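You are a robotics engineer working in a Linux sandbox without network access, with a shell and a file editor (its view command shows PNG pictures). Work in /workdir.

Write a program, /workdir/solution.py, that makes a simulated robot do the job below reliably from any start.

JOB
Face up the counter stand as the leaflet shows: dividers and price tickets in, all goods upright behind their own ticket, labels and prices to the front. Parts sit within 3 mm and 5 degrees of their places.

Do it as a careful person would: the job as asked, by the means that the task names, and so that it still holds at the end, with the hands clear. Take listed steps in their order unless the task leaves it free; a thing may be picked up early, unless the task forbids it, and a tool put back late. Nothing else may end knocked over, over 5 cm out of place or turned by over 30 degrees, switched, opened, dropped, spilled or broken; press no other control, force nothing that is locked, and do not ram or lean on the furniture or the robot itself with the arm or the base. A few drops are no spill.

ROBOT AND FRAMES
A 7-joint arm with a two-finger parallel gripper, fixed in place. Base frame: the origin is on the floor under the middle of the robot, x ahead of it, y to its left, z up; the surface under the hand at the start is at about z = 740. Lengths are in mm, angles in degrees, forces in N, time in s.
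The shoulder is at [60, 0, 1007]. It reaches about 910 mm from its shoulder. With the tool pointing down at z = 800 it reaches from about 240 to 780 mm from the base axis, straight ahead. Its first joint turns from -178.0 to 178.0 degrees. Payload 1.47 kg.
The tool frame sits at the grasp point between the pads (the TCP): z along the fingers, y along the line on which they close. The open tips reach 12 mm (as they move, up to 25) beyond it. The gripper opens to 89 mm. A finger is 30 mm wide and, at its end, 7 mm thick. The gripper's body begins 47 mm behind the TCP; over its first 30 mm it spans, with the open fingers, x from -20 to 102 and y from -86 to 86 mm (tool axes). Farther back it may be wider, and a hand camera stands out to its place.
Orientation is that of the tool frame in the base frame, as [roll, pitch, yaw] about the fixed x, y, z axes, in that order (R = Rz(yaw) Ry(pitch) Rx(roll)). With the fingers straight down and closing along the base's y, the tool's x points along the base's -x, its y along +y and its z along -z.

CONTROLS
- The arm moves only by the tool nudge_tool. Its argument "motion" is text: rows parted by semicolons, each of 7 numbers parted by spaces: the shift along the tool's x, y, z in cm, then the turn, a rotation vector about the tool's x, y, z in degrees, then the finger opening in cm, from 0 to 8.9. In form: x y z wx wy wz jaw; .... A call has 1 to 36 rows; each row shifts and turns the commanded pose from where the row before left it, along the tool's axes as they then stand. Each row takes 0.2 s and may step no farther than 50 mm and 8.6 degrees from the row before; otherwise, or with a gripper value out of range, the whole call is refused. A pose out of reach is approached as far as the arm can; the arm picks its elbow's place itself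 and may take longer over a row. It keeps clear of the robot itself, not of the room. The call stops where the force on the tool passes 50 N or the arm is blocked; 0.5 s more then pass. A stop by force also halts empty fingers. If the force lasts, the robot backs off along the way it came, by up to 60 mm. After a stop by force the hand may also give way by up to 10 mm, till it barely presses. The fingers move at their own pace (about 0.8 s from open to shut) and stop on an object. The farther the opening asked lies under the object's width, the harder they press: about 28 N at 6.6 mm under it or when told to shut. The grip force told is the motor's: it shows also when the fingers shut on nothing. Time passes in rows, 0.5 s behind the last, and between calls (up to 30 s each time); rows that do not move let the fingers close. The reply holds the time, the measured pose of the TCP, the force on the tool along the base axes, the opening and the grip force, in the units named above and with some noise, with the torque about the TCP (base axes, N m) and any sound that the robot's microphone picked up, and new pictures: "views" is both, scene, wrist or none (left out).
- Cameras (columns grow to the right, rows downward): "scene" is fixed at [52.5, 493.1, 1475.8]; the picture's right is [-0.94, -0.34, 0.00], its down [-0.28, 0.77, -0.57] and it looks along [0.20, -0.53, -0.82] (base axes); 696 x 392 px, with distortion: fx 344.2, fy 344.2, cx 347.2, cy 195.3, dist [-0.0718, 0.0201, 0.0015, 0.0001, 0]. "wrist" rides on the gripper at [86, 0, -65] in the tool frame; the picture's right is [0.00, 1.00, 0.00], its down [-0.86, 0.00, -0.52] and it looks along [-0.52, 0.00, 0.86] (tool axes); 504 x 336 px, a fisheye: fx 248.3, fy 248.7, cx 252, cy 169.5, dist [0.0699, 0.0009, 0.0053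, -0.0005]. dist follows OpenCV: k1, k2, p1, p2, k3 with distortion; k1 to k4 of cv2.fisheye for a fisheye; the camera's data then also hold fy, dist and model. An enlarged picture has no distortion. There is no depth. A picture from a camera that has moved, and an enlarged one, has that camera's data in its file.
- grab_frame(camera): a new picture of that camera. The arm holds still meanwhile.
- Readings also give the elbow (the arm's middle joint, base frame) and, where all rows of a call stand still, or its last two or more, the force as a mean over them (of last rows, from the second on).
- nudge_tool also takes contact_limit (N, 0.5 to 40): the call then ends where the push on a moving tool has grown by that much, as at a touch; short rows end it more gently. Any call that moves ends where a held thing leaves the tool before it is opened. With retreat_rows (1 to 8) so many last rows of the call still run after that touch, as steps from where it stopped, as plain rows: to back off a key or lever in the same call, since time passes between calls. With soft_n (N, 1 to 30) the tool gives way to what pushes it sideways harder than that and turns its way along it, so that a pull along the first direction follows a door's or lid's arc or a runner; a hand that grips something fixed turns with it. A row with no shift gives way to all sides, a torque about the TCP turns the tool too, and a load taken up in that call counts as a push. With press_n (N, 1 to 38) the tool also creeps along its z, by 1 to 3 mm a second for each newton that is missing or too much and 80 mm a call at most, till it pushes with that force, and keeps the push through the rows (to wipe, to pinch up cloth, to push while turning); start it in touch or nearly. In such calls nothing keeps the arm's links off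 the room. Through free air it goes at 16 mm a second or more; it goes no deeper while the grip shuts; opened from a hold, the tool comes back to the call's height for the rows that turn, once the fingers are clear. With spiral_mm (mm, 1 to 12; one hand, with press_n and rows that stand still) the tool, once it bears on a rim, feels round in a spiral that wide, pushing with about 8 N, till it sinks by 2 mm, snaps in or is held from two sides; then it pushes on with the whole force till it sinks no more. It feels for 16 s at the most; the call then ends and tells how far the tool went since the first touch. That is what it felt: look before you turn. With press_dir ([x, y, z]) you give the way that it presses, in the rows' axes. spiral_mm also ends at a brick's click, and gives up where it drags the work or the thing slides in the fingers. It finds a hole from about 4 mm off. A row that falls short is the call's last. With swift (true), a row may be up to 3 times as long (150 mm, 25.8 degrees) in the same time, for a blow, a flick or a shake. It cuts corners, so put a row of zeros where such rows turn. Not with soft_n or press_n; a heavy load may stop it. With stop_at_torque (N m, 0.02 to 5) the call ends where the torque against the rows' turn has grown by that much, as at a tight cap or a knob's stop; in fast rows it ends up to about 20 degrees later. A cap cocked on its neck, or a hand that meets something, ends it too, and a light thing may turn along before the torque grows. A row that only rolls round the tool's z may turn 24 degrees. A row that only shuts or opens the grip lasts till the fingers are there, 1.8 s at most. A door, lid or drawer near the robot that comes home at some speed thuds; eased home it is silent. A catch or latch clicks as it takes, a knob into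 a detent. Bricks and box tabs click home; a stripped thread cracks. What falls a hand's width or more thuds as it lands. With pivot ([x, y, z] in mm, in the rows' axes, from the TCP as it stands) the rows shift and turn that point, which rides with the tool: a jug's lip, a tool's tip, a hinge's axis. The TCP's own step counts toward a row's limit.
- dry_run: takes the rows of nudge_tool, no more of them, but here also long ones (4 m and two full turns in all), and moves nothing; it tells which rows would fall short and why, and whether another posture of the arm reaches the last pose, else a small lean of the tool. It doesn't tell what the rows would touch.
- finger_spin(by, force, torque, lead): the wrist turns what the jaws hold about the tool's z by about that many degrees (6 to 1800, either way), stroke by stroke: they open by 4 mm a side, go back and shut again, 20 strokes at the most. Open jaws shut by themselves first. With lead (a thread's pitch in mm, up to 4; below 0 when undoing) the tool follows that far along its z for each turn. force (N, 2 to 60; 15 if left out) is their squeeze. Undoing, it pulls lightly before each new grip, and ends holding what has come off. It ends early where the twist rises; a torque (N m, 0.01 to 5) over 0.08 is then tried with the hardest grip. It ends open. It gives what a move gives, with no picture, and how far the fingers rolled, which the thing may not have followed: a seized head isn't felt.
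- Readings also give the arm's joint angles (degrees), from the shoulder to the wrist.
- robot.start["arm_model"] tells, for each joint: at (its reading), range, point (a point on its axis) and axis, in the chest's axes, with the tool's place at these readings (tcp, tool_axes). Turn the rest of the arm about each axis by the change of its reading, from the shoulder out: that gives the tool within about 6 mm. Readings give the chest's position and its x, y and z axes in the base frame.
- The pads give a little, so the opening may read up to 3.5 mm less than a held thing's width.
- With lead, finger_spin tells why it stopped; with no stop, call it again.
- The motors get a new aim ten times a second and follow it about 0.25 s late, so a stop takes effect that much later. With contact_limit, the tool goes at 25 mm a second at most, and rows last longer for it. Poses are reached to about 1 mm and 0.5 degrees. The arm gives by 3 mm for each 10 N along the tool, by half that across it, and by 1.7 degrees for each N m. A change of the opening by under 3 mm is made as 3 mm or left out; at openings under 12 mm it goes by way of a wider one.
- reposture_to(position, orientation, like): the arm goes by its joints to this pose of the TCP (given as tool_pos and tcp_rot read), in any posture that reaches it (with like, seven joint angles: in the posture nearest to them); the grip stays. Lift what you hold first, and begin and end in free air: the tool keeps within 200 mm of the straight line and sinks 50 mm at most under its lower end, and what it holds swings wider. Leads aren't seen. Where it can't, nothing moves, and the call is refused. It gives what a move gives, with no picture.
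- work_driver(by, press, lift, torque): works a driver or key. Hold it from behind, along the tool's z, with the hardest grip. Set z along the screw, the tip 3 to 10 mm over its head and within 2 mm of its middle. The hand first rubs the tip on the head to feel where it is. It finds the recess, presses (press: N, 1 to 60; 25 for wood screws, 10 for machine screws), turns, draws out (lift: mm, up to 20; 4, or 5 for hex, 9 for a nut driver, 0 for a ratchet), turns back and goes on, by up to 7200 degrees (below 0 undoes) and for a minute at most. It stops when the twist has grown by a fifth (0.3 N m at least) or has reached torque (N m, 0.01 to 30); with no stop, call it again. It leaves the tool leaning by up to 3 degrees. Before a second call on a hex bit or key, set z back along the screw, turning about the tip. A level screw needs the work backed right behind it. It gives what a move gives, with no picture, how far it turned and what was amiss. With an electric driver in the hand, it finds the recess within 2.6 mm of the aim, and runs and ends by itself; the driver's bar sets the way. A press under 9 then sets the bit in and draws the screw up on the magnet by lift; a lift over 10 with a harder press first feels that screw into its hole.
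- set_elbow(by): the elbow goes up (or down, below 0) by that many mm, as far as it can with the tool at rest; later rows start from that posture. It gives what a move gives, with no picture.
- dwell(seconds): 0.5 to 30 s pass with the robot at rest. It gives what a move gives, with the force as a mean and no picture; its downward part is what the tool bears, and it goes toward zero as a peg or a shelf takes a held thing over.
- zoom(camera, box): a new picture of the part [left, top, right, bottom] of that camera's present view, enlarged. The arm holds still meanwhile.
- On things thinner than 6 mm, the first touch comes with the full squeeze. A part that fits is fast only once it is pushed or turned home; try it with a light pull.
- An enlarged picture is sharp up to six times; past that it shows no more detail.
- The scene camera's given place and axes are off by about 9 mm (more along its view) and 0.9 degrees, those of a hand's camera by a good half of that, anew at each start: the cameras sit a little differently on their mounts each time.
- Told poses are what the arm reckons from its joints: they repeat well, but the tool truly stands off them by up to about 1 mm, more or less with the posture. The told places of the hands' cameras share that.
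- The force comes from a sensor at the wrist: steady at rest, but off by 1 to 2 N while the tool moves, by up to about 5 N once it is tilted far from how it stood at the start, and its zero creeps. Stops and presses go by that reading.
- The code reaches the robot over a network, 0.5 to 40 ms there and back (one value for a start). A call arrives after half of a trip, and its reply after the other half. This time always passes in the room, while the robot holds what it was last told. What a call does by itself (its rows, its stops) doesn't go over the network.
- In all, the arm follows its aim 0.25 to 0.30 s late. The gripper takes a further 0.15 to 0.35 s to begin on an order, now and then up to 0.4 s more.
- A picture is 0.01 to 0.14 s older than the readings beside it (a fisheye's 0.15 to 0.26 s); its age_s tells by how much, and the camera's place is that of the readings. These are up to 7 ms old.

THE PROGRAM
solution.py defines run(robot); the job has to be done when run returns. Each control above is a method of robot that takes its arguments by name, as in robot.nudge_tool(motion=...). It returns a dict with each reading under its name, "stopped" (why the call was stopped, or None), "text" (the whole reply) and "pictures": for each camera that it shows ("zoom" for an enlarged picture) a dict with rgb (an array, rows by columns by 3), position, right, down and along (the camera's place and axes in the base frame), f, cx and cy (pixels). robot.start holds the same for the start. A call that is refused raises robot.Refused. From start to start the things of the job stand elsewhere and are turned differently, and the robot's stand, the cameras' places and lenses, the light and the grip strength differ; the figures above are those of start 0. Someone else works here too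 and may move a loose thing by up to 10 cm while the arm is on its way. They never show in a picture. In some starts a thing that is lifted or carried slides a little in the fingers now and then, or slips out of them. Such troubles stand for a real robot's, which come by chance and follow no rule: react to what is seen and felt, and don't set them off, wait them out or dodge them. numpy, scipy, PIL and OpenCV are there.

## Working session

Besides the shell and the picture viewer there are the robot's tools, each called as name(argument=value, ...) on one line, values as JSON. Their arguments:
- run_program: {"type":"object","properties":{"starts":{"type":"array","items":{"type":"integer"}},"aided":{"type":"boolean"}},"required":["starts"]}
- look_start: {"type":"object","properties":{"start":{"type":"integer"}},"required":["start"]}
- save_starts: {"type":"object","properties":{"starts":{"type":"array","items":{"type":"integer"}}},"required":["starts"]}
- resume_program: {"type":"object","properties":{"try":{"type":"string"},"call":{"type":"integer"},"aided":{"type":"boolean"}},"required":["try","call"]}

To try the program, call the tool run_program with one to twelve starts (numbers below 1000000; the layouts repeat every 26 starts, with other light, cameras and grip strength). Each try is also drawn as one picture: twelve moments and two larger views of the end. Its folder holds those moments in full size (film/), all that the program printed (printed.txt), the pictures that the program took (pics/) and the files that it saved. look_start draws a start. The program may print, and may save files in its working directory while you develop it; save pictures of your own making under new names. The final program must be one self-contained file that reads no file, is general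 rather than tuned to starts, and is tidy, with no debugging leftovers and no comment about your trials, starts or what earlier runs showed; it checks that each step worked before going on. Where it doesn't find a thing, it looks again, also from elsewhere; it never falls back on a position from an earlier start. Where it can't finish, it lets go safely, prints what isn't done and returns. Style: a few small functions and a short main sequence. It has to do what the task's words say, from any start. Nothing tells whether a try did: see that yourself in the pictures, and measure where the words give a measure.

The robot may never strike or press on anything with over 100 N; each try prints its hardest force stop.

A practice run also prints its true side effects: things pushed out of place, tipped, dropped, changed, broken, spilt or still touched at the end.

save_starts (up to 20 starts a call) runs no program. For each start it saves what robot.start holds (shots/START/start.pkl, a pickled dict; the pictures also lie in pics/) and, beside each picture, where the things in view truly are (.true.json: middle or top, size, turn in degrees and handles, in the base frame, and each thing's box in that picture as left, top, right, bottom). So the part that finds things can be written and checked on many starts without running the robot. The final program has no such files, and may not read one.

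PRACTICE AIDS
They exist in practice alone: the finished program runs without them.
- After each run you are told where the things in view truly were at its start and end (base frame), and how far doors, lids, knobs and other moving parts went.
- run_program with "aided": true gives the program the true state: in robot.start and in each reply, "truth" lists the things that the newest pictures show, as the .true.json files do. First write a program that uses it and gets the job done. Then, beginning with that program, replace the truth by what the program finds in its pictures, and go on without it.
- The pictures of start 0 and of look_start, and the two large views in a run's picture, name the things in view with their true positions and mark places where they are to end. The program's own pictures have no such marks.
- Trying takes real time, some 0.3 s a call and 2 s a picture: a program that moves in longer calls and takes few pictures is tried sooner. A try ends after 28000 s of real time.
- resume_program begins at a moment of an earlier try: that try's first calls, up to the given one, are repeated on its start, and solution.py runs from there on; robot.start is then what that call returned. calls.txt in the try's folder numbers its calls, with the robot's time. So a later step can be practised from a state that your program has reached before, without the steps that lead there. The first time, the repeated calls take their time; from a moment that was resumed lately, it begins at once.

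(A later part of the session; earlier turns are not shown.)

```bash
cd /workdir/dev; wc -l src/*.py; cat src/a_geom.py src/b_view.py src/c_arm.py
```

```text
  159 src/a_geom.py
  189 src/b_view.py
  221 src/c_arm.py
  203 src/d_kinds.py
  228 src/e_find.py
  136 src/f_move.py
   90 src/g_survey.py
  239 src/h_hand.py
  170 src/i_job.py
 1635 total
import collections
import contextlib
import copy
import dataclasses
import functools
import itertools

import cv2
import numpy as np
from scipy import ndimage, optimize, spatial
from scipy.spatial.transform import Rotation

# ---------------------------------------------------------------- geometry

X, Y, Z = np.eye(3)
inverse = np.linalg.inv


def unit(v):
    v = np.asarray(v, float)
    return v / np.maximum(np.linalg.norm(v, axis=-1, keepdims=True), 1e-9)


def frame(origin=(0, 0, 0), axes=None):
    pose = np.eye(4)
    pose[:3, 3] = origin
    if axes is not None:
        pose[:3, :3] = axes
    return pose


def turn(axis, degrees):
    return frame(axes=cv2.Rodrigues(np.radians(degrees) * np.asarray(axis, float))[0])


def flat(x, y, z, yaw):
    return frame((x, y, z)) @ turn(Z, yaw)


def small(step):
    """The pose for a shift (mm) and a rotation vector (degrees)."""
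    return frame(step[:3], cv2.Rodrigues(np.radians(step[3:6]))[0])


def step_between(a, b):
    """The shift and rotation vector, in the axes of pose a, that lead to pose b."""
    change = inverse(a) @ b
    return np.r_[change[:3, 3], Rotation.from_matrix(change[:3, :3]).as_rotvec(degrees=True)]


def apart(a, b):
    """Distance (mm) and angle (degrees) between two poses."""
    step = step_between(a, b)
    return np.linalg.norm(step[:3]), np.linalg.norm(step[3:])


def put(pose, points):
    """Points given in a pose's axes, in the axes that the pose is given in."""
    return np.asarray(points, float) @ pose[:3, :3].T + pose[:3, 3]


def put_each(poses, points):
    return points @ poses[:, :3, :3].transpose(0, 2, 1) + poses[:, None, :3, 3]


def heading(vector):
    return np.degrees(np.arctan2(vector[1], vector[0]))


def toward(degrees):
    angle = np.radians(degrees)
    return np.stack([np.cos(angle), np.sin(angle), 0 * angle], -1)


def wrap(degrees):
    return (degrees + 180) % 360 - 180


def grid(*axes):
    return np.stack(np.meshgrid(*axes, indexing="ij"), -1).reshape(-1, len(axes)).astype(float)


def row_of_points(a, b, *extras):
    """Rows for points from a to b: the place, the direction from a to b, and the extras."""
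    a, b = np.asarray(a, float), np.asarray(b, float)
    length = np.linalg.norm(b - a)
    count = int(np.clip(length ** 0.7, 1 if length < 2.7 else 5, 24))
    points = a + np.outer((np.arange(count) + 0.75) / (count + 0.5), b - a)
    return np.c_[points, np.tile(np.concatenate([unit(b - a), *extras]), (count, 1))]


class Solid:
    """A convex body, given by its corners."""

    def __init__(self, corners):
        hull = spatial.ConvexHull(np.asarray(corners, float))
        self.triangles = hull.points[hull.simplices]
        self.planes = np.unique(hull.equations.round(5), axis=0)
        self.hull = hull

    def rims(self):
        """Rows for points along the edges: place, direction, and the normals of the two faces that meet."""
        rows, normals = [], self.hull.equations[:, :3]
        for face, (corners, neighbours) in enumerate(zip(self.triangles, self.hull.neighbors)):
            for k, other in enumerate(neighbours):
                if other > face and normals[face] @ normals[other] < 0.9999:
                    rows.append(row_of_points(corners[k - 1], corners[k - 2], normals[face], normals[other]))
        return np.concatenate(rows)

    @functools.cache
    def skin(self, spacing):
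        """Points spread over the surface."""
        points = []
        for corners in self.triangles:
            steps = int(np.ptp(corners, axis=0).max() / spacing * 1.5) + 1
            mix = grid(range(steps + 1), range(steps + 1)) / steps
            points.append(np.c_[mix, 1 - mix.sum(1)][mix.sum(1) < 1.001] @ corners)
        points = np.concatenate([self.triangles.reshape(-1, 3)] + points)
        return points[np.unique((points / spacing).round(), axis=0, return_index=True)[1]]

    def depth(self, points):
        """How far the points lie outside of the body (below zero: inside)."""
        return (points @ self.planes[:, :3].T + self.planes[:, 3]).max(-1)

    def hides(self, points, eye, grow):
        """Whether the body, grown by a margin, stands between each point and the eye."""
        start = points @ self.planes[:, :3].T + self.planes[:, 3] - grow
        end = self.planes[:, :3] @ eye + self.planes[:, 3] - grow
        cross = start / np.where(np.abs(start - end) < 1e-9, 1e-9, start - end)
        enter = np.where((start > 0) & (end <= 0), cross, 0).max(1)
        leave = np.where((start <= 0) & (end > 0), cross, 1).min(1)
        return (enter < leave) & ~((start > 0) & (end > 0)).any(1)


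def box(xs, ys, zs):
    return Solid(grid(xs, ys, zs))


def slab(xs, outline):
    """A prism along x with an outline of (y, z) corners."""
    return Solid([(x, y, z) for x in xs for y, z in outline])


def lathe(outline, step=20):
    """A convex body of revolution about z with an outline of (radius, z) corners."""
    return Solid([r * way + z * Z for r, z in outline for way in toward(np.arange(0, 360, step))])


def clearance(points, bodies):
    """For each set of points, its least distance (up to 40 mm) from the (pose, solids) bodies."""
    least = np.full(points.shape[:-1], 40.0)
    for pose, solids in bodies:
        local = put(inverse(pose), points)
        corners = np.concatenate([solid.triangles.reshape(-1, 3) for solid in solids])
        near = ((local > corners.min(0) - 40) & (local < corners.max(0) + 40)).all(-1)
        for solid in solids if near.any() else ():
            least[near] = np.minimum(least[near], solid.depth(local[near]))
    return least.min(-1)
# ---------------------------------------------------------------- pictures

CAMERA = frame((86.2, -0.2, -64.4), np.c_[Y, unit((-0.8558, 0, -0.5173)), unit((-0.5173, 0, 0.8558))])


class View:
    """A picture of the hand's camera. `told` is the camera's pose as the robot reports it."""

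    def __init__(self, picture, mount, gap):
        rgb = picture["rgb"].astype(np.float32)
        self.log = np.log(cv2.GaussianBlur(rgb, (0, 0), 0.7) + 0.06 * rgb.mean() + 1)
        self.size = np.array(rgb.shape[1::-1])
        self.f = np.array([picture["f"], picture.get("fy", picture["f"])])
        self.centre = np.array([picture["cx"], picture["cy"]])
        self.dist = picture.get("dist")
        axes = Rotation.from_matrix(np.c_[picture["right"], picture["down"], picture["along"]])
        self.told = frame(picture["position"], axes.as_matrix())
        self.tool = self.told @ inverse(CAMERA)
        self.camera = self.told @ mount
        self.gap = gap

    @property
    def eye(self):
        return self.camera[:3, 3]

    def standing_out(self):
        """For each pixel, from 0 to 1, how much it differs from its wider surroundings."""
        around = cv2.medianBlur(np.clip(self.log * 45, 0, 255).astype(np.uint8), 2 * int(min(self.f[0] / 7, 120)) + 1)
        return np.clip(np.linalg.norm(self.log - around / 45, axis=2) / 0.25, 0, 1)

    def pixels(self, points, camera=None):
        local = put(inverse(self.camera if camera is None else camera), points)
        if self.dist is None:
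            return local[..., :2] / np.maximum(local[..., 2:], 1e-3) * self.f + self.centre
        radius = np.linalg.norm(local[..., :2], axis=-1, keepdims=True) + 1e-9
        angle = np.minimum(np.arctan2(radius, local[..., 2:]), 1.6)
        bent = angle * np.polyval([*self.dist[::-1], 1], angle ** 2)
        return local[..., :2] / radius * bent * self.f + self.centre

    def inside(self, pixels, border=2):
        return ((pixels >= border) & (pixels <= self.size - 1 - border)).all(-1)

    def px_per_mm(self, points):
        return self.f[0] / np.linalg.norm(points - self.eye, axis=-1)


def sample(image, pixels):
    """The image's values at an array of pixel positions."""
    rows = pixels.reshape(-1, 2).astype(np.float32)
    padded = np.zeros((-(-len(rows) // 1024) * 1024 or 1024, 2), np.float32)
    padded[:len(rows)] = rows
    values = cv2.remap(image, padded.reshape(-1, 1024, 2), None, cv2.INTER_LINEAR,
                       borderMode=cv2.BORDER_REPLICATE)
    return values.reshape(len(padded), -1)[:len(rows)].reshape(pixels.shape[:-1] + image.shape[2:])


def hidden(points, eye, bodies, grow):
    """Which points are out of sight behind any of the (pose, solids) bodies."""
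    near = points + unit(eye - points) * 0.7
    out = np.zeros(len(points), bool)
    for pose, solids in bodies:
        back = inverse(pose)
        local, local_eye = put(back, near), put(back, eye)
        for solid in solids:
            out |= solid.hides(local, local_eye, grow)
    return out


# ---------------------------------------------------------------- fitting models to edges
# An edge point is a row of 12 numbers: its place, the edge's direction, a direction across the edge,
# and how the colour changes that way (zeros where any change will do).

ANY, LIGHTER, DARKER = np.zeros(3), np.ones(3), -np.ones(3)


def edge(a, b, across, change):
    return row_of_points(a, b, across, unit(change))


def outline(solid, eye, change, creases=True):
    """The edges that a convex solid shows; `change` is the colour's change outward at its silhouette."""
    rims = solid.rims
    first, second = ((unit(eye - rims[:, :3]) * rims[:, k:k + 3]).sum(1) > 0.07 for k in (6, 9))
    sharp = creases & ((rims[:, 6:9] * rims[:, 9:]).sum(1) < 0.7)
    rows = np.c_[rims[:, :6], unit(rims[:, 6:9] + rims[:, 9:]), np.outer(first != second, unit(change))]
    return rows[(first != second) | (first & sharp)]


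def moved(pose, edges):
    return np.c_[put(pose, edges[:, :3]), edges[:, 3:6] @ pose[:3, :3].T, edges[:, 6:9] @ pose[:3, :3].T, edges[:, 9:]]


def mirrored(edges):
    return np.r_[edges, edges * np.r_[np.tile([-1, 1, 1], 3), np.ones(3)]]


def edge_strength(view, pixels, normal, offsets, change):
    """How strongly the picture shows each edge at offsets (pixels) along its normal."""
    line = pixels[:, None] + offsets[..., None] * normal[:, None]
    along = normal[:, None, ::-1] * (1, -1)
    half = np.maximum(offsets[:, 1] - offsets[:, 0], 1.0)[:, None, None] * normal[:, None]
    slope = np.mean([sample(view.log, line + half + k * along) - sample(view.log, line - half + k * along)
                     for k in (-3, -1, 1, 3)], 0)
    signed = np.where(change.any(1)[:, None], (slope * change[:, None]).sum(2), np.inf)
    return np.minimum(2 * signed, np.linalg.norm(slope, axis=2)) * view.inside(line, 3)


def probe(view, edges, pose, nudged, reach, count=41):
    """Look across the edges, `reach` mm each way.

    Returns for each edge point the offsets looked at (mm), the edge's strength there,
    and how far the edge shifts when the pose changes to each of the nudged ones."""
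    points = put(pose, edges[:, :3])
    pixels, scale = view.pixels(points), view.px_per_mm(points)[:, None]
    normal = unit(view.pixels(put(pose, edges[:, :3] + 0.2 * edges[:, 3:6])) - pixels)[:, ::-1] * (1, -1)
    across = view.pixels(put(pose, edges[:, :3] + 0.2 * edges[:, 6:9])) - pixels
    normal *= np.where((normal * across).sum(1) < 0, -1, 1)[:, None]
    offsets = np.maximum(reach, 2.7 / scale) * np.linspace(-1, 1, count)
    shifts = ((view.pixels(put_each(nudged, edges[:, :3])) - pixels) * normal).sum(2).T / scale
    return offsets, edge_strength(view, pixels, normal, offsets * scale, edges[:, 9:]), shifts


def merits(offsets, strength, shifts):
    """For each edge point and each of its shifts, how well the picture shows an edge there."""
    merit = ndimage.maximum_filter1d(np.sqrt(np.clip(strength - 0.03, 0, 0.3)), 3, axis=1)
    merit = np.pad(ndimage.gaussian_filter1d(merit, 1.0, axis=1), ((0, 0), (1, 1)), "mean")
    index = (shifts / offsets[:, -1:] + 1) * (offsets.shape[1] // 2) + 1.5
    return np.take_along_axis(merit, np.clip(index, 0, offsets.shape[1] + 1).astype(int), 1)


def vote(offsets, strength, slopes, spread, reach):
    """Of many steps tried, the one that lays the most edges on edges of the picture."""
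    sizes = np.minimum(spread, 0.8 * reach / (np.percentile(np.abs(slopes), 80, axis=0) + 1e-6))
    tries = np.random.default_rng(0).uniform(-1, 1, (5000, len(sizes)))
    some = slice(None, None, len(slopes) // 400 + 1)
    merit = merits(offsets[some], strength[some], slopes[some] @ (tries * sizes).T).mean(0)
    return sizes * tries[(merit * (1 - 0.1 * (tries ** 2).mean(1))).argmax()]


def peaks(offsets, strength):
    """The offset of the likeliest edge in each row, and a weight from 0 to 1."""
    inner = strength[:, 1:-1]
    tops = (inner >= strength[:, :-2]) & (inner > strength[:, 2:]) & (inner > 0.04)
    merit = tops * np.sqrt(np.abs(inner)) * (1 - 0.5 * np.linspace(-1, 1, inner.shape[1]) ** 2)
    rows, best = np.arange(len(inner)), merit.argmax(1) + 1
    before, here, after = (strength[rows, best + k] for k in (-1, 0, 1))
    between = np.clip(0.5 * (before - after) / np.minimum(before + after - 2 * here, -1e-6), -0.5, 0.5)
    return offsets[rows, best] + between * offsets[:, -1] / 20, np.clip(here / 0.2, 0, 1) * tops.any(1)


def settle(miss, weight, slopes, state, spread, scale):
    """The step that best takes up the misses (mm), and what is left of them. Outliers count for little.

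    Blur makes all things look a little thicker or thinner, which is solved for on the side."""
    slopes, state, spread = np.c_[slopes, scale], np.r_[state, 0], np.r_[spread, 2]
    trust = min(1.0, 100 / max(weight.sum(), 1)) / np.maximum(scale, 0.3) ** 2
    step = np.zeros(len(state))
    for _ in range(6):
        pull = trust * weight / (1 + ((miss - slopes @ step) / scale) ** 2)
        normal = slopes.T @ (slopes * pull[:, None]) + np.diag((spread / 2) ** -2.0)
        step = np.linalg.solve(normal, slopes.T @ (pull * miss) - state / (spread / 2) ** 2)
    return step[:-1], miss - slopes @ step


def align(edges_in, views, poses_for, spread, reach):
    """Fit unknowns, each within about its spread, so that a model's edges lie on those of the pictures.

    poses_for(unknowns) gives the model's pose for each view and edges_in(view, pose) its edges in sight.
    The first three unknowns are a shift. Returns them all, and the support: the share of the edges
    that bear the shift out, along its worst axis."""
    spread, state = np.asarray(spread, float), np.zeros(len(spread))
    for reach in [r for r in (reach, reach / 2.5) if r > 2.5] + [2.5, 1.5, 1.0, 0.8]:
        nudged = np.array([poses_for(state + 0.01 * d) for d in np.eye(len(state))])
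        probes = [probe(view, edges, pose, nudged[:, i], reach)
                  for i, (view, pose) in enumerate(zip(views, poses_for(state)))
                  if len(edges := edges_in(view, pose))]
        if sum(len(found[0]) for found in probes) < 12:
            return state, 0.0
        offsets, strength, shifts = map(np.concatenate, zip(*probes))
        miss, weight = peaks(offsets, strength)
        if reach > 2.5:
            state = state + vote(offsets, strength, shifts / 0.01, spread, reach)
        else:
            step, miss = settle(miss, weight, shifts / 0.01, state, spread, offsets[:, -1] / 4)
            state = state + step
    found = (weight > 0.25) & (np.abs(miss) < offsets[:, -1] * 0.45)
    bearing = (shifts[:, :3 if spread[2] > 2.9 else 2] / 0.01) ** 2 + 6 / len(found)
    return state, (found @ bearing / bearing.sum(0)).min()
# ---------------------------------------------------------------- the arm

OPEN = 89.0
MAST = (-100, 180)  # The robot's own camera mast stands behind its shoulder.
HAND_BODY = [Solid(np.r_[grid((-22, 22), (-53, 53), [-47]), grid((-36, 36), (-53, 53), (-90, -150))]),
             box((-62, -30), (-25, 25), (-133, -82)),
             lathe([(50, -150), (50, -300)]),
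             Solid(np.r_[grid((77, 102), (-15, 15), [-52]), grid((75, 118), (-15, 15), (-75, -110))]),
             box((30, 90), (-6, 6), (-150, -95))]


class Trouble(Exception):
    """A step did not work out; the job goes on from a new look at things."""


class Lost(Trouble):
    """A thing is not where it was thought to be."""

    def __init__(self, thing):
        super().__init__(f"the {thing.kind.name} is not where it was")
        self.thing = thing


class Missing(Trouble):
    """A thing was looked for everywhere in vain."""


class TooFar(Trouble):
    """A place in the stand is beyond the arm's reach."""


def tip_reach(gap):
    """How far the finger tips reach beyond the TCP at this opening."""
    return np.sqrt(55 ** 2 - (gap / 2 - 10) ** 2) - 29.8


@functools.cache
def fingers(gap):
    """The fingers and their links at an opening, in the tool's axes."""
    pad, tip = gap / 2, tip_reach(gap)
    elbow = (53 + 0.4 * gap, -36 - 0.0042 * gap ** 2)
    outlines = [(15.5, [(pad, tip), (pad + 7, tip), (pad + 7, tip - 40), (pad, tip - 40)]),
                (12, [(pad + 7, tip - 8), (pad + 14, tip - 8), (pad + 17, tip - 55), (pad + 3, tip - 55)]),
                (15, [(pad + 17, tip - 44), elbow, (elbow[0], elbow[1] - 14), (20, -60), (pad + 3, tip - 44)])]
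    return [slab((-half, half), [(side * y, z) for y, z in outline]) for half, outline in outlines for side in (1, -1)]


@functools.cache
def hand_points(gap):
    return np.concatenate([s.skin(7) for s in fingers(gap)] + [s.skin(16) for s in HAND_BODY])


def hand_pose(position, camera_side, lean=0.0):
    """The fingers point down, the camera is toward the heading `camera_side`, and the hand leans that way."""
    return flat(*position, camera_side) @ turn(X, 180) @ turn(Y, -lean)


def look_pose(target, camera_side, lean, distance):
    """The tool's pose that has the camera look at a point, over the fingers, from a distance."""
    pose = hand_pose((0, 0, 0), camera_side, lean)
    return frame(target - put(pose @ CAMERA, unit((0, -0.12, 1)) * distance)) @ pose


class Kinematics:
    """Forward and inverse kinematics for many postures at once; angles in degrees."""

    def __init__(self, start):
        model, chest = start["arm_model"], np.array(start["chest axes"])
        self.rest, self.limits = np.array(model["at"]), np.array(model["range"])
        self.points = np.array(model["point"]) @ chest + start["chest position"]
        self.axes = unit(np.array(model["axis"]) @ chest)
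        self.tool = measured_pose(start)
        self.shoulder = self.points[1]

    def forward(self, joints):
        """The tool's poses, and a point on each joint's axis with its direction."""
        pose = np.tile(np.eye(4), (len(joints), 1, 1))
        points, axes = [], []
        for point, axis, angle in zip(self.points, self.axes, np.radians(joints - self.rest).T):
            points.append(pose[:, :3, :3] @ point + pose[:, :3, 3])
            axes.append(pose[:, :3, :3] @ axis)
            link = np.tile(np.eye(4), (len(joints), 1, 1))
            link[:, :3, :3] = Rotation.from_rotvec(np.outer(angle, axis)).as_matrix()
            link[:, :3, 3] = point - link[:, :3, :3] @ point
            pose = pose @ link
        return pose @ self.tool, np.stack(points, 1), np.stack(axes, 1)

    def elbow_room(self, joints):
        """How far the elbow keeps from the mast."""
        return np.linalg.norm(self.forward(joints)[1][:, 2:4, :2] - MAST, axis=2).min(1) - 82

    def solve(self, goals, near=None):
        """Elbow-up postures for the goals (reached from `near`, if given), and which of them are usable."""
        goals = np.asarray(goals).reshape(-1, 4, 4)
        joints = np.tile([0.0, 10, 0, 100, 0, 70, 0], (len(goals), 1))
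        joints[:, 0] = heading((goals[:, :3, 3] - self.shoulder).T)
        joints[:, 6] = wrap(joints[:, 0] - heading(goals[:, :3, 1].T) - 90)
        if near is not None:
            joints[:] = near
        for count in range(36):
            poses, points, axes = self.forward(joints)
            twist = Rotation.from_matrix(goals[:, :3, :3] @ poses[:, :3, :3].transpose(0, 2, 1)).as_rotvec()
            miss = np.c_[(goals[:, :3, 3] - poses[:, :3, 3]) / 300, twist]
            slopes = np.concatenate([np.cross(axes, poses[:, None, :3, 3] - points) / 300, axes], 2)
            liking = np.zeros_like(joints)
            if near is None and count < 30:
                liking[:, 2] = -0.25 * joints[:, 2]
                liking[:, 6] = -2.0 * (count > 8) * (joints[:, 6] - np.clip(joints[:, 6], -150, 150))
            wanted = miss - np.einsum("nji,nj->ni", slopes, np.radians(liking))
            gain = np.linalg.solve(slopes.transpose(0, 2, 1) @ slopes + 1e-3 * np.eye(6), wanted[..., None])
            step = liking + np.degrees(slopes @ gain)[..., 0]
            joints += step * np.minimum(1, 25 / (np.abs(step).max(1, keepdims=True) + 1e-9))
            joints[:, 3] = np.maximum(joints[:, 3], 30)
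            if near is None:
                joints[:, 6] = wrap(joints[:, 6])
        free = ((joints > self.limits[:, 0] + 3) & (joints < self.limits[:, 1] - 3)).all(1)
        steady = (joints[:, 3] > 32) & (np.abs(joints[:, 5]) > 12)
        return joints, free & steady & (np.abs(miss).max(1) < 2e-3) & (self.elbow_room(joints) > 12)


def strain(joints):
    """How awkward postures are: a swung-out elbow, a stretched arm, or a wrist near its stops."""
    return (np.abs(joints[:, 2]) / 30 + np.maximum(np.abs(joints[:, 6]) - 150, 0) / 15
            + np.where(joints[:, 3] > 36, np.maximum(55 - joints[:, 3], 0) / 12, np.inf)
            + np.maximum(joints[:, 3] - 155, 0) / 10
            + np.maximum(30 - joints[:, 5], 0) / 10 + np.maximum(np.abs(joints[:, 4]) - 90, 0) / 30)


def measured_pose(reading):
    return frame(reading["tool_pos"], Rotation.from_euler("xyz", reading["tcp_rot"], degrees=True).as_matrix())


class Arm:
    """Moves the tool and takes pictures."""

    def __init__(self, robot):
        self.robot, self.reading = robot, robot.start
        self.kinematics = Kinematics(robot.start)
        self.jaw = OPEN
        self.mount = np.eye(4)
        self.wide = View(robot.start["pictures"]["wrist"], self.mount, self.gap)

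    @property
    def pose(self):
        return measured_pose(self.reading)

    @property
    def gap(self):
        return round(self.reading["finger_gap"])

    @property
    def joints(self):
        return np.array(self.reading["joint angles"])

    @property
    def force(self):
        return np.array(self.reading["wrist_force"])

    def call(self, control, **arguments):
        try:
            return getattr(self.robot, control)(**arguments)
        except self.robot.Refused as refusal:
            raise Trouble(f"the robot refused {control}: {refusal}") from refusal

    def send(self, steps, **options):
        """Run steps (mm and degrees, in the tool's axes), then let the arm come to rest."""
        steps = list(steps) + [np.zeros(6)] * 2
        for first in range(0, len(steps), 36):
            rows = [np.r_[step[:3] / 10, step[3:], self.jaw / 10] for step in steps[first:first + 36]]
            motion = "; ".join(" ".join(f"{value:.4f}" for value in row) for row in rows)
            self.reading = self.call("nudge_tool", motion=motion, **options)
            if self.reading["stopped"]:
                return False
        return True

    def glide(self, *goals, stride=25.0, **options):
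        """Go straight from pose to pose, `stride` mm a row. Returns whether nothing stopped the move."""
        stations = [self.pose]
        for goal in goals:
            start, whole = stations[-1], step_between(stations[-1], goal)
            count = int(max(np.linalg.norm(whole[:3]) / stride, np.linalg.norm(whole[3:]) / 6)) + 1
            stations += [start @ small(whole * k / count) for k in range(1, count + 1)]
        return self.send([step_between(a, b) for a, b in itertools.pairwise(stations)], **options)

    def set_jaw(self, opening):
        self.jaw = float(np.clip(opening, 0, OPEN))
        self.send([np.zeros(6)] * (3 + int(abs(self.jaw - self.gap) / 25)))

    def raise_elbow(self):
        with contextlib.suppress(Trouble):
            self.reading = self.call("set_elbow", by=300)

    def swing(self, joints, leg=50.0):
        """Go by the joints to a posture, in legs of so many degrees, or shorter ones where these are refused."""
        start = self.joints
        legs = int((np.abs(joints - start) * (1, 1, 1, 1, 1, 1, 0.62)).max() / leg) + 1
        for posture in np.linspace(start, joints, legs + 1)[1:]:
            goal = self.kinematics.forward(posture[None])[0][0]
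            orientation = Rotation.from_matrix(goal[:3, :3]).as_euler("xyz", degrees=True)
            try:
                self.reading = self.call("reposture_to", position=goal[:3, 3].tolist(),
                                         orientation=orientation.tolist(), like=posture.tolist())
            except Trouble:
                if leg < 10:
                    raise
                return self.swing(joints, leg / 2.5)
            self.check()

    def check(self):
        if self.reading["stopped"]:
            raise Trouble(f"a move was stopped: {self.reading['stopped']}")

    def snap(self, points=None):
        """A picture of the whole view, or an enlarged one of the part that holds these points."""
        if points is None:
            return View(self.call("grab_frame", camera="wrist")["pictures"]["wrist"], self.mount, self.gap)
        pixels = self.wide.pixels(points, self.pose @ CAMERA @ self.mount)
        size = self.wide.size
        low, high = np.clip(pixels.min(0) - 6, 0, size - 40), np.clip(pixels.max(0) + 6, 40, size)
        corners = np.r_[low, np.maximum(high, low + 40)].astype(int).tolist()
        return View(self.call("zoom", camera="wrist", box=corners)["pictures"]["zoom"], self.mount, self.gap)
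```

```bash
cd /workdir/dev; cat src/d_kinds.py src/e_find.py
```

```text
# ---------------------------------------------------------------- the things of the job
# Each stands on its origin with z up. Goods and the stand have their front toward -y; plates are thin along x.
# A way in is a list of poses, relative to the place, each with how far short of it a touch may end the move.

TABLE = 740.0
RACK = 21  # The racks hide the plates up to this height.
WHITE = np.log([235.0, 235, 235])


def chroma(colour):
    """A log colour without its brightness."""
    return colour - colour.mean(-1, keepdims=True)


Grip = collections.namedtuple("Grip", "pose width cost")


def grip_at(tip, camera_side, lean, width, cost):
    """The grip that has the finger tips at this point when they are shut on this width."""
    return Grip(hand_pose(tip, camera_side, lean) @ frame(-tip_reach(width) * Z), width, cost)


class Stand:
    name, colour, middle = "stand", np.log([40.0, 115, 75]), 55 * Z
    rests, turns, marks = [frame()], [0], grid((-60, 60), [40], [30])
    solids = [box((-140, 140), (-80, 80), (0, 12)), box((-140, 140), (-80, -77.5), (0, 15.2)),
              box((-140, 140), (-68, -64), (0, 23)), box((-140, 140), (76, 80), (0, 124.5)),
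              *[slab((side * 136.3, side * 139.7), [(-64, 0), (-64, 30), (16, 86), (76, 86), (76, 0)])
                for side in (1, -1)],
              *[box((x - 31.2, x + 31.2), (6.3, 76), (0, 54)) for x in (-102, -34, 34, 102)]]
    faces = np.c_[grid(range(-130, 131, 10), [75.9], (62, 75, 88)), np.tile(-Y, (81, 1))]
    grips = [grip_at((x, y, z), side, lean, 3.4, y > 0) for x in (-138, 138) for y, z in ((40, 66), (-25, 36))
             for side, lean in ((-90, 0), (-90, 20), (90, 0), (90, -20))]

    def __init__(self):
        green = WHITE - self.colour
        self.header = mirrored(np.r_[edge((0, 75.8, 93.3), (134, 75.8, 93.3), -Z, green),
                                     edge((0, 75.8, 122.8), (134, 75.8, 122.8), Z, green),
                                     edge((135.9, 75.8, 95), (135.9, 75.8, 121), X, green),
                                     edge((0, 80, 125), (138, 80, 125), Z - Y, LIGHTER)])
        self.wall = box((-140.1, 140.1), (75.9, 80.1), (0, 125))
        rows = [edge((0, -67.8, 23.15), (134, -67.8, 23.15), Y + Z, LIGHTER),
                edge((0, -63.8, 23.15), (134, -63.8, 23.15), Z - Y, LIGHTER),
                edge((0, -80.5, 15.7), (138, -80.5, 15.7), Y + Z, ANY)]
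        for x, side in ((2.4, 1), (65.6, -1), (70.4, 1)):
            rows += [edge((x, 9, 54.65), (x, 72, 54.65), side * X + Z, LIGHTER),
                     edge((x, 6, 16), (x, 6, 50), side * X, LIGHTER)]
        for x in (34, 102):
            rows += [edge((x - 26, 6, 56.6), (x + 26, 6, 56.6), Y + Z, ANY),
                     edge((x - 24, -71.7, 14), (x + 24, -71.7, 14), Y + Z, LIGHTER),
                     edge((x - 24, -76.05, 14), (x + 24, -76.05, 14), Z - Y, LIGHTER)]
            rows += [edge((x + 26.5 * side, -75.3, 14), (x + 26.5 * side, -72.5, 14), Z + side * X, LIGHTER)
                     for side in (1, -1)]
        for x, side in ((140.05, -1), (136.4, 1)):
            rows += [edge((x, 20, 86.4), (x, 72, 86.4), side * X + Z, LIGHTER),
                     edge((x, -60, 33.7), (x, 12, 83.55), side * X + Z, LIGHTER)]
        self.rows = mirrored(np.concatenate(rows))

    def edges(self, eye, printed):
        return np.r_[self.rows, self.header if eye[1] < 60 else outline(self.wall, eye, ANY, False)]

    def pattern(self, rest):
        """Points in the thing, points just beside them outside of it, and which of the first are coloured."""
        header = grid(np.linspace(-128, 128, 9), [75.8], (100, 116))
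        ends = grid((-128, 128), [75.8], (100, 108, 116))
        return (np.r_[header, ends], np.r_[header + (header - (0, 75.8, 108)) * (0, 0, 2.5), ends * (1.15, 1, 1)],
                np.ones(24, bool))


class Part:
    """What dividers, tickets and goods share."""

    def pattern(self, rest):
        """Points in the thing, points just beside them outside of it, and which of the first are coloured."""
        up = rest[2, :3]
        solids = self.outlined[:1] if up[2] > 0.9 else self.outlined
        rims = [outline(solid, 3000 * up + self.middle + (9, 7, 5), ANY, False) for solid in solids]
        rims = [rows[(rows[:, 6:9] @ up > -0.1) & (np.abs(rows[:, 3:6] @ up) < 0.8)] for rows in rims]
        rims = [rows[::len(rows) // 16 + 1] for rows in rims]
        rows = np.concatenate(rims)
        outward = unit(rows[:, 6:9] - np.outer(rows[:, 6:9] @ up, up))
        inner = rows[:, :3] - min(5, self.width / 2) * outward - up
        return inner, rows[:, :3] + self.margin * outward, np.arange(len(rows)) < len(rims[0])


class Plate(Part):
    """A divider, or a ticket with a white price field on its +x face."""
    rests, margin, marks = [frame(5 * Z)], 13, grid([0], (-20, 20), [28])

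    def __init__(self, name, colour, width, corners, tips, way_in, price=None):
        self.name, self.colour, self.width, self.price = name, np.log(colour), width, price
        self.solids = self.outlined = [slab((-width / 2, width / 2), corners)]
        self.middle = self.solids[0].hull.points.mean(0)
        self.way_in = way_in
        self.turns = (0, 180) if price else (0,)
        face = grid([width / 2], range(-24, 25, 2), np.arange(17, 37, 1.5))
        self.faces = np.concatenate([np.c_[face, np.tile(X, (len(face), 1))] * (s, s, 1, s, s, 1) for s in (1, -1)])
        self.grips = [grip_at((0, y, z + abs(lean) / 4), side, lean, width, abs(lean) / 10)
                      for side, (y, z) in zip((90, -90), tips) for lean in range(-40, 41, 10)]

    def paint(self, points):
        half, low, high = self.price
        field = (points[:, 0] > 0) & (np.abs(points[:, 1]) < half) & (points[:, 2] > low) & (points[:, 2] < high)
        return np.where(field[:, None], 0.7 * WHITE + 0.3 * self.colour, self.colour)

    def edges(self, eye, printed):
        rows = [outline(self.solids[0], eye, -chroma(self.colour))]
        if printed and unit(eye - self.middle)[0] > 0.2:
            half, low, high = self.price
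            corners = np.array([(self.width / 2, y, z) for y, z in ((-half, low), (-half, high), (half, high), (half, low))])
            rows += [edge(a, b, np.cross(b - a, X), self.colour - WHITE) for a, b in zip(corners, np.roll(corners, 1, 0))]
        return np.concatenate(rows)


class Good(Part):
    """A jar or a bottle: a coloured cap, a coloured label with a white field in front and a white label behind."""
    turns, margin = range(0, 360, 3), 6
    way_in = [(frame(18 * Z), 0), (frame(-2.5 * Z), 8)]

    def __init__(self, name, colour, filling, body, cap, labels, name_span):
        """Labels are given as bottom, top and half of the angle that they span."""
        self.name, self.colour, self.filling = name, np.log(colour), np.log(filling)
        self.labels, self.name_span = labels, name_span
        self.radius, (cap_radius, height) = body[0][0], cap[-1]
        self.width, self.middle, self.marks = 2 * self.radius, height / 2 * Z, np.outer((0.4, 0.9), height * Z)
        self.solids, self.outlined = ([lathe(cap, step), lathe(body, step)] for step in (20, 5))
        self.rests = [frame(3 * Z), frame((self.radius + 3) * Z) @ turn(Y, 90)]
        angle, z = grid(range(0, 360, 3), np.arange(labels[0][0] + 1, labels[0][1] - 1, 1.5)).T
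        self.faces = np.c_[(self.radius + 0.3) * toward(angle) + np.outer(z, Z), toward(angle)]
        self.grips = [grip_at((height - depth) * Z, side, lean, 2 * cap_radius, abs(lean) / 10 + 6 - depth / 5)
                      for depth in (29, 22, 15) for side in range(0, 360, 15) for lean in (-32, -22, -11, 0, 11, 22, 32)]
        self.grips += [grip_at(0.42 * height * Z - 5 * toward(side), side, lean, self.width, 5)
                       for side in range(0, 360, 10) for lean in (40, 50)]

    def paint(self, points):
        angle, z = wrap(heading(points.T) + 90), points[:, 2]
        label, field, back = self.labels
        low, high = field[:2]
        writing = [(label, 0), (field, 1), ((low + 3.8, high - 3.7, 43), 0.65), ((high + 4.1, high + 9.4, 33), 0.4),
                   ((low - 8.5, low - 2.2, self.name_span), 0.45), ((low - 15.6, low - 11.4, 18), 0.25)]
        patches = [(0, patch, white * WHITE + (1 - white) * self.colour) for patch, white in writing]
        patches += [(180, back, WHITE), (180, (back[0] + 3, back[0] + 16, 28), WHITE - 0.6),
                    (180, (back[1] - 9, back[1] - 4, 28), WHITE - 0.4)]
        colours = np.tile(self.filling, (len(points), 1))
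        for middle, (bottom, top, half), colour in patches:
            colours[(np.abs(wrap(angle - middle)) < half) & (z > bottom) & (z < top)] = colour
        return colours

    def edges(self, eye, printed):
        body = outline(self.outlined[1], eye, ANY, False)
        cap = outline(self.outlined[0], eye, ANY if printed else -chroma(self.colour), False)
        rows = [cap, body[np.abs(body[:, 5]) > 0.5]]
        changes = (-chroma(self.colour), self.colour - WHITE, DARKER)
        for (low, high, half), middle, change in zip(self.labels, (-90, -90, 90), changes) if printed else ():
            angles = middle + np.arange(8 - half, half - 7, 5)
            border = [np.c_[self.radius * toward(angles) + z * Z, toward(angles + 90),
                            np.tile(np.r_[side * Z, unit(change)], (len(angles), 1))]
                      for z, side in ((low, -1), (high, 1))]
            for side in (1, -1):
                foot = self.radius * toward(middle + side * half)
                border.append(edge(foot + (low + 3) * Z, foot + (high - 3) * Z,
                                   toward(middle + side * (half + 90)), change))
            border = np.concatenate(border)
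            rows.append(border[(unit(border[:, :2]) * unit(eye[:2] - border[:, :2])).sum(1) > 0.25])
        return np.concatenate(rows)


def bottle(name, colour, filling):
    return Good(name + " bottle", colour, filling, [(23.1, 0), (23.1, 99), (12, 123)], [(14.9, 130.5), (14.9, 149.2)],
                [(34.3, 90.8, 72.6), (52.4, 76.2, 58.8), (39.2, 80.2, 39.5)], 51)


def jar(name, colour, name_span):
    return Good(name + " jar", colour, (190, 190, 190), [(25.1, 0), (25.1, 81)], [(25.6, 86.5), (25.6, 101.3)],
                [(20.3, 75.9, 72), (38.4, 62.1, 58.3), (26, 66, 40)], name_span)


def ticket(name, colour):
    return Plate(name + " ticket", colour, 3, grid((-26, 26), (0, 38)), [(0, 20.5)] * 2,
                 [(frame(18 * Z), 0), (frame(-0.5 * Z), 5.5)], price=(15.7, 11.3, 26))


def nose_down(y, z, degrees):
    """A divider's pose, relative to its place, with its heel shifted so far and its nose lowered."""
    return frame((0, 69 + y, z)) @ turn(X, degrees) @ frame(-69 * Y)


TEAL, ORANGE, BLUE, RED = (45, 115, 130), (215, 145, 50), (70, 110, 210), (195, 70, 60)
STAND = Stand()
DIVIDER = Plate("divider", (110, 152, 129), 4, [(-69, 0), (69, 0), (69, 85), (10, 85), (-69, 30)], [(14, 50), (24, 56)],
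                [(nose_down(-3, 68, 13), 0), (nose_down(0, 34, 13), 5)])
TICKETS = [ticket("soy sauce", TEAL), ticket("vinegar", ORANGE), ticket("sugar", BLUE), ticket("salt", RED)]
GOODS = [bottle("soy sauce", TEAL, (55, 55, 55)), bottle("vinegar", ORANGE, (115, 85, 55)),
         jar("sugar", BLUE, 42), jar("salt", RED, 30)]

# What goes where on the stand, ranked by the leaflet's steps. In each row the low jars go in before the bottles.
Place = dataclasses.make_dataclass("Place", ["name", "kind", "pose", "rank"], eq=False)
LANES = (-102, -34, 34, 102)
PLACES = ([Place(f"divider {k + 1}", DIVIDER, flat(x, 6, 12, 0), 2) for k, x in enumerate((-68, 0, 68))]
          + [Place(kind.name, kind, flat(x, -73.9, 6, -90), 3) for kind, x in zip(TICKETS, LANES)]
          + [Place(f"{row} {kind.name}", kind, flat(x, y, z, 0), step + 0.5 * ("bottle" in kind.name))
             for step, row, y, z in ((4, "back", 41, 57.5), (5, "front", -29, 12.5))
             for kind, x in zip(GOODS, LANES)])
# ---------------------------------------------------------------- finding and measuring

FOUND = 0.06  # The least merit of a find.
SEEN = 0.5  # The least share of a thing's edges that a picture has to bear out.


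class Thing:
    """A thing of the job and what is known of it."""

    def __init__(self, kind, pose):
        self.kind, self.pose = kind, pose
        self.faced = False
        self.held = False
        self.disturbed = False
        self.place = None
        self.taken_from = None
        self.views = []

    @property
    def upright(self):
        return self.pose[2, 2] > 0.8

    @property
    def middle(self):
        return put(self.pose, self.kind.middle)

    @property
    def body(self):
        return self.pose, self.kind.solids

    def corners(self, margin):
        """The corners of a box round the thing."""
        points = np.concatenate([solid.hull.points for solid in self.kind.solids])
        return put(self.pose, grid(*zip(points.min(0) - margin, points.max(0) + margin)))

    def shown(self, eye, others):
        """The share of its faces that an eye sees squarely enough, past other bodies."""
        faces = self.kind.faces[::17]
        facing = (unit(put(inverse(self.pose), eye) - faces[:, :3]) * faces[:, 3:]).sum(1) > 0.3
        return np.mean(facing & ~hidden(put(self.pose, faces[:, :3]), eye, others, 2))


def in_sight(view, points, thing, pose, others):
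    """Which of these points of a thing the picture shows."""
    points = put(pose, points)
    return (view.inside(view.pixels(points), 5) & ~hidden(points, view.eye, [(pose, thing.kind.solids)], -0.3)
            & ~hidden(points, view.eye, others, 0.5)
            & ~hidden(points, view.eye, [(view.tool, fingers(view.gap) + HAND_BODY[:1])], 0 if thing.held else 4))


def edges_in_sight(thing, others, view, pose):
    edges = thing.kind.edges(put(inverse(pose), view.eye), thing.faced)
    if isinstance(thing.kind, Plate) and thing.upright:
        edges = edges[put(pose, edges[:, :3])[:, 2] > TABLE + RACK]
        alike = [body for body in others if body[1] is thing.kind.solids]
        edges[hidden(3 * put(pose, edges[:, :3]) - 2 * view.eye, view.eye, alike, 0), 9:] = ANY
    return edges[in_sight(view, edges[:, :3], thing, pose, others)]


def faces_in_sight(thing, view, others):
    faces = thing.kind.faces
    ray = unit(put(inverse(thing.pose), view.eye) - faces[:, :3])
    facing = (ray * faces[:, 3:]).sum(1) > np.maximum(0.45 * np.linalg.norm(ray[:, :2], axis=1), 0.15)
    return faces[facing & in_sight(view, faces[:, :3], thing, thing.pose, others), :3]


def read_print(thing, view, others):
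    """Turn the thing about its axis so that its labels or its price lie as in the picture, if that is clear.

    A thing that has been put in its place is taken to face the right way unless the picture speaks against it."""
    points, turns = faces_in_sight(thing, view, others), np.array(thing.kind.turns)
    if len(turns) < 2 or len(points) < (120 if thing.place else 0.17 * len(thing.kind.faces)):
        return
    columns = np.unique(points[:, :2].round(1), axis=0, return_inverse=True)[1].ravel()

    def contrasts(colours):
        """Shade and gloss change round a thing, so brightness counts only within each upright line."""
        light = colours.mean(1)
        light -= (np.bincount(columns, light) / np.bincount(columns))[columns]
        values = np.r_[light, 0.75 * chroma(colours - colours.mean(0)).ravel()]
        return values / np.sqrt(values @ values + 0.05 ** 2 * len(light))

    blurred = cv2.GaussianBlur(view.log, (0, 0), 0.7 * view.px_per_mm(thing.middle))
    seen = contrasts(sample(blurred, view.pixels(put(thing.pose, points))))
    scores = np.array([seen @ contrasts(thing.kind.paint(put(turn(Z, -angle), points))) for angle in turns])
    best, behind = turns[scores.argmax()], scores.max() - scores
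    as_placed = thing.place and behind[0] < 0.05
    clear = (behind >= np.clip((np.abs(wrap(turns - best)) - 15) / 250, 0, 0.08)).all()
    if scores.max() > 0.25 and (as_placed or clear):
        thing.pose, thing.faced = thing.pose @ turn(Z, 0 if as_placed else best), True


def best_pose(edges_in, pose, views, axes, spread):
    """The pose, within a spread along and about these axes, at which a model's edges are seen, and their support.

    Edges close by are taken unless those farther off bear it out clearly better."""
    start = inverse(axes) @ pose
    near, far = (align(edges_in, views, lambda step: [axes @ small(step) @ start] * len(views), spread, reach)
                 for reach in (0, max(1.3 * max(spread[:3]), spread[4])))
    step, support = far if far[1] > near[1] + 0.05 else near
    return axes @ small(step) @ start, support


def fit(thing, views, others, axes, spread):
    """Move the thing to where its edges are. Returns their support."""
    thing.pose, support = best_pose(functools.partial(edges_in_sight, thing, others), thing.pose, views, axes, spread)
    return support


def slide(thing, view, others, axes):
    """Let a held thing slide down, and swing about the y of these axes, as far as the picture suggests.

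    Long slides and wide swings are unlikely, except that a divider's nose sinks as it slides."""
    edges = edges_in_sight(thing, others, view, thing.pose)
    if not len(edges):
        return
    drops, swings = grid(np.arange(-1, 22, 0.5), np.arange(-9, 9.1, 0.5)).T
    poses = np.array([axes @ small([0, 0, -drop, 0, swing, 0]) @ inverse(axes) @ thing.pose
                      for drop, swing in zip(drops, swings)])
    nose_down = (thing.kind is DIVIDER) & (swings * (thing.pose[:3, 0] @ axes[:3, 1]) > 0)
    odd_swing = np.maximum(np.abs(swings) - np.abs(drops) * np.where(nose_down, 0.5, 0.15), 0)
    doubt = 0.01 * np.clip(drops, 0, 2) + 0.004 * (drops + np.abs(swings)) + 0.03 * odd_swing
    offsets, strength, shifts = probe(view, edges, thing.pose, poses, 24, 161)
    thing.pose = poses[np.argmax(np.average(merits(offsets, strength, shifts), 0, shifts.std(1)) - doubt)]


def measure_resting(thing, views, others, reach):
    """Measure a thing that rests within `reach` mm of where it is thought to be. Returns the support."""
    axes = flat(*thing.middle, heading(thing.pose[:3, 0 if thing.upright else 2]))
    rolls = 0.01 if thing.upright or not thing.faced else 6
    turns = 0.01 if isinstance(thing.kind, Good) and thing.upright and not thing.faced else min(reach + 2, 8)
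    height = 0.3 if thing.place or isinstance(thing.kind, Plate) else reach / 3
    spread = np.array((reach, reach, height, rolls, 0.01, turns))
    if thing.place and isinstance(thing.kind, Plate):
        spread = np.array((1, 1, reach, reach / 2, 1.5, 0.7))
    askew = copy.copy(thing)
    support = fit(thing, views, others, axes, spread)
    if thing.disturbed or thing.place and support < 0.6:
        tips = (0, 0.7, 1.5, 1.2, 0.6, 0) if thing.upright else (0, 0, 2, 0, 2, 0)
        for _ in range(2):
            freer = fit(askew, views, others, axes, np.maximum(spread, reach * np.array(tips)))
        if freer > support + 0.1:
            thing.pose, support = askew.pose, freer
    return support


def colour_map(view, kind, white, bodies):
    """For each pixel its colour and how much it stands out as the kind's; NaN on the bodies and the fingers."""
    wanted, shown = chroma(kind.colour), chroma(view.log - white)
    along = shown @ unit(wanted)
    aside = np.linalg.norm(shown - along[..., None] * unit(wanted), axis=2) / (0.3 * np.abs(along) + 0.03)
    like = np.clip(2.5 * along / np.linalg.norm(wanted) - 0.5, 0, 1) / (1 + aside ** 4) * view.standing_out
    if isinstance(kind, Plate):
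        like = ndimage.maximum_filter(like, 2 * round(view.f[0] / 250) + 1)
    mask = np.pad(np.zeros(view.size[::-1] - 2, np.uint8), 1, constant_values=1)
    for pose, solids in [(view.tool, fingers(view.gap))] + bodies:
        for solid in solids:
            pixels = view.pixels(put(pose, solid.skin(20)))
            if view.inside(pixels).any():
                cv2.fillConvexPoly(mask, cv2.convexHull(np.clip(pixels, -4000, 4000).astype(np.int32)), 1)
    return np.where(cv2.dilate(mask, None)[..., None], np.nan, np.dstack([view.log, like])).astype(np.float32)


def known_mean(values, doubt):
    """The mean over the first and last axes of the values that are known, drawn toward zero where few are."""
    return np.nansum(values, (0, -1)) / (np.isfinite(values).sum((0, -1)) + doubt * values.shape[-1])


def likeness(maps, spots, inner, outer, coloured):
    """How well the pictures show a pattern, coloured within and different without, at each spot."""
    within, differs = np.full((2, len(maps), len(spots), len(inner)), np.nan)
    for k, (view, image) in enumerate(maps):
        near = view.inside(view.pixels(spots + inner.mean(0)), -40)
        inside, outside = (sample(image, view.pixels(spots[near, None] + points)) for points in (inner, outer))
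        contrast = np.minimum(np.linalg.norm((inside - outside)[..., :3], axis=2) / 0.4, 1)
        within[k, near] = inside[..., 3]
        differs[k, near] = np.where(coloured, 1 - outside[..., 3] * (1 - 0.7 * contrast), contrast)
    return known_mean(within[..., coloured], 0.4) * known_mean(differs, 0.05) ** 2


def search_area(known):
    """Spots on the counter within reach, but none far behind the stand, where the leaflet shows drawings of it all."""
    spots = grid(np.arange(-300, 950, 4), np.arange(-900, 900, 4), [TABLE])
    spots = spots[np.hypot(spots[:, 0] - 60, spots[:, 1]) < 880]
    for stand in (thing for thing in known if thing.kind is STAND):
        spots = spots[(spots - stand.middle) @ toward(heading(stand.middle)) < 140]
    return spots


def guesses(kind, maps, area):
    """Poses at which the pictures show the kind's colour in the kind's shape, with a score, the best first."""
    scores, poses = [], []
    for rest in kind.rests:
        inner, outer, coloured = kind.pattern(rest)
        inner, outer = put(rest, inner), put(rest, outer)
        key = inner[coloured].mean(0)
        shown = known_mean(np.array([sample(image, view.pixels(area + key[2] * Z))[:, 3:] for view, image in maps]), 0.4)
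        order = np.argsort(-shown)[:4000]
        spots = area[order[shown[order] > 0.2]]
        for yaw in [0] if isinstance(kind, Good) and rest[2, 2] > 0.9 else range(0, 360, 4):
            turned = turn(Z, yaw) @ frame(-key * (1, 1, 0))
            scores.append(likeness(maps, spots, put(turned, inner), put(turned, outer), coloured))
            poses.append(np.tile(turned @ rest, (len(spots), 1, 1)))
            poses[-1][:, :3, 3] += spots
    scores, poses = np.concatenate(scores), np.concatenate(poses)
    marks = put_each(poses, kind.marks)
    while len(scores) and scores.max() > 0.08:
        best = scores.argmax()
        yield scores[best], poses[best]
        scores[np.linalg.norm(marks - marks[best], axis=2).max(1) < 20] = 0


def find(kind, views, white, known, reach=8):
    """The things of a kind that the pictures seem to show besides the known things, with a merit, the best first."""
    alike = [thing.body for thing in known if unit(chroma(thing.kind.colour)) @ unit(chroma(kind.colour)) > 0.9]
    bodies = [thing.body for thing in known]
    maps = [(view, colour_map(view, kind, white, alike)) for view in views]
    found = []
    for score, pose in itertools.islice(guesses(kind, maps, search_area(known)), 7):
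        thing = Thing(kind, pose)
        merit = score ** 2 * measure_resting(thing, views, bodies, reach) * (1 if thing.upright else 0.65)
        if merit > FOUND and clearance(put(thing.pose, kind.marks)[None], bodies)[0] > 5:
            found.append((merit, thing))
    return best_first(found)


def best_first(found):
    return sorted(found, key=lambda pair: -pair[0])
```

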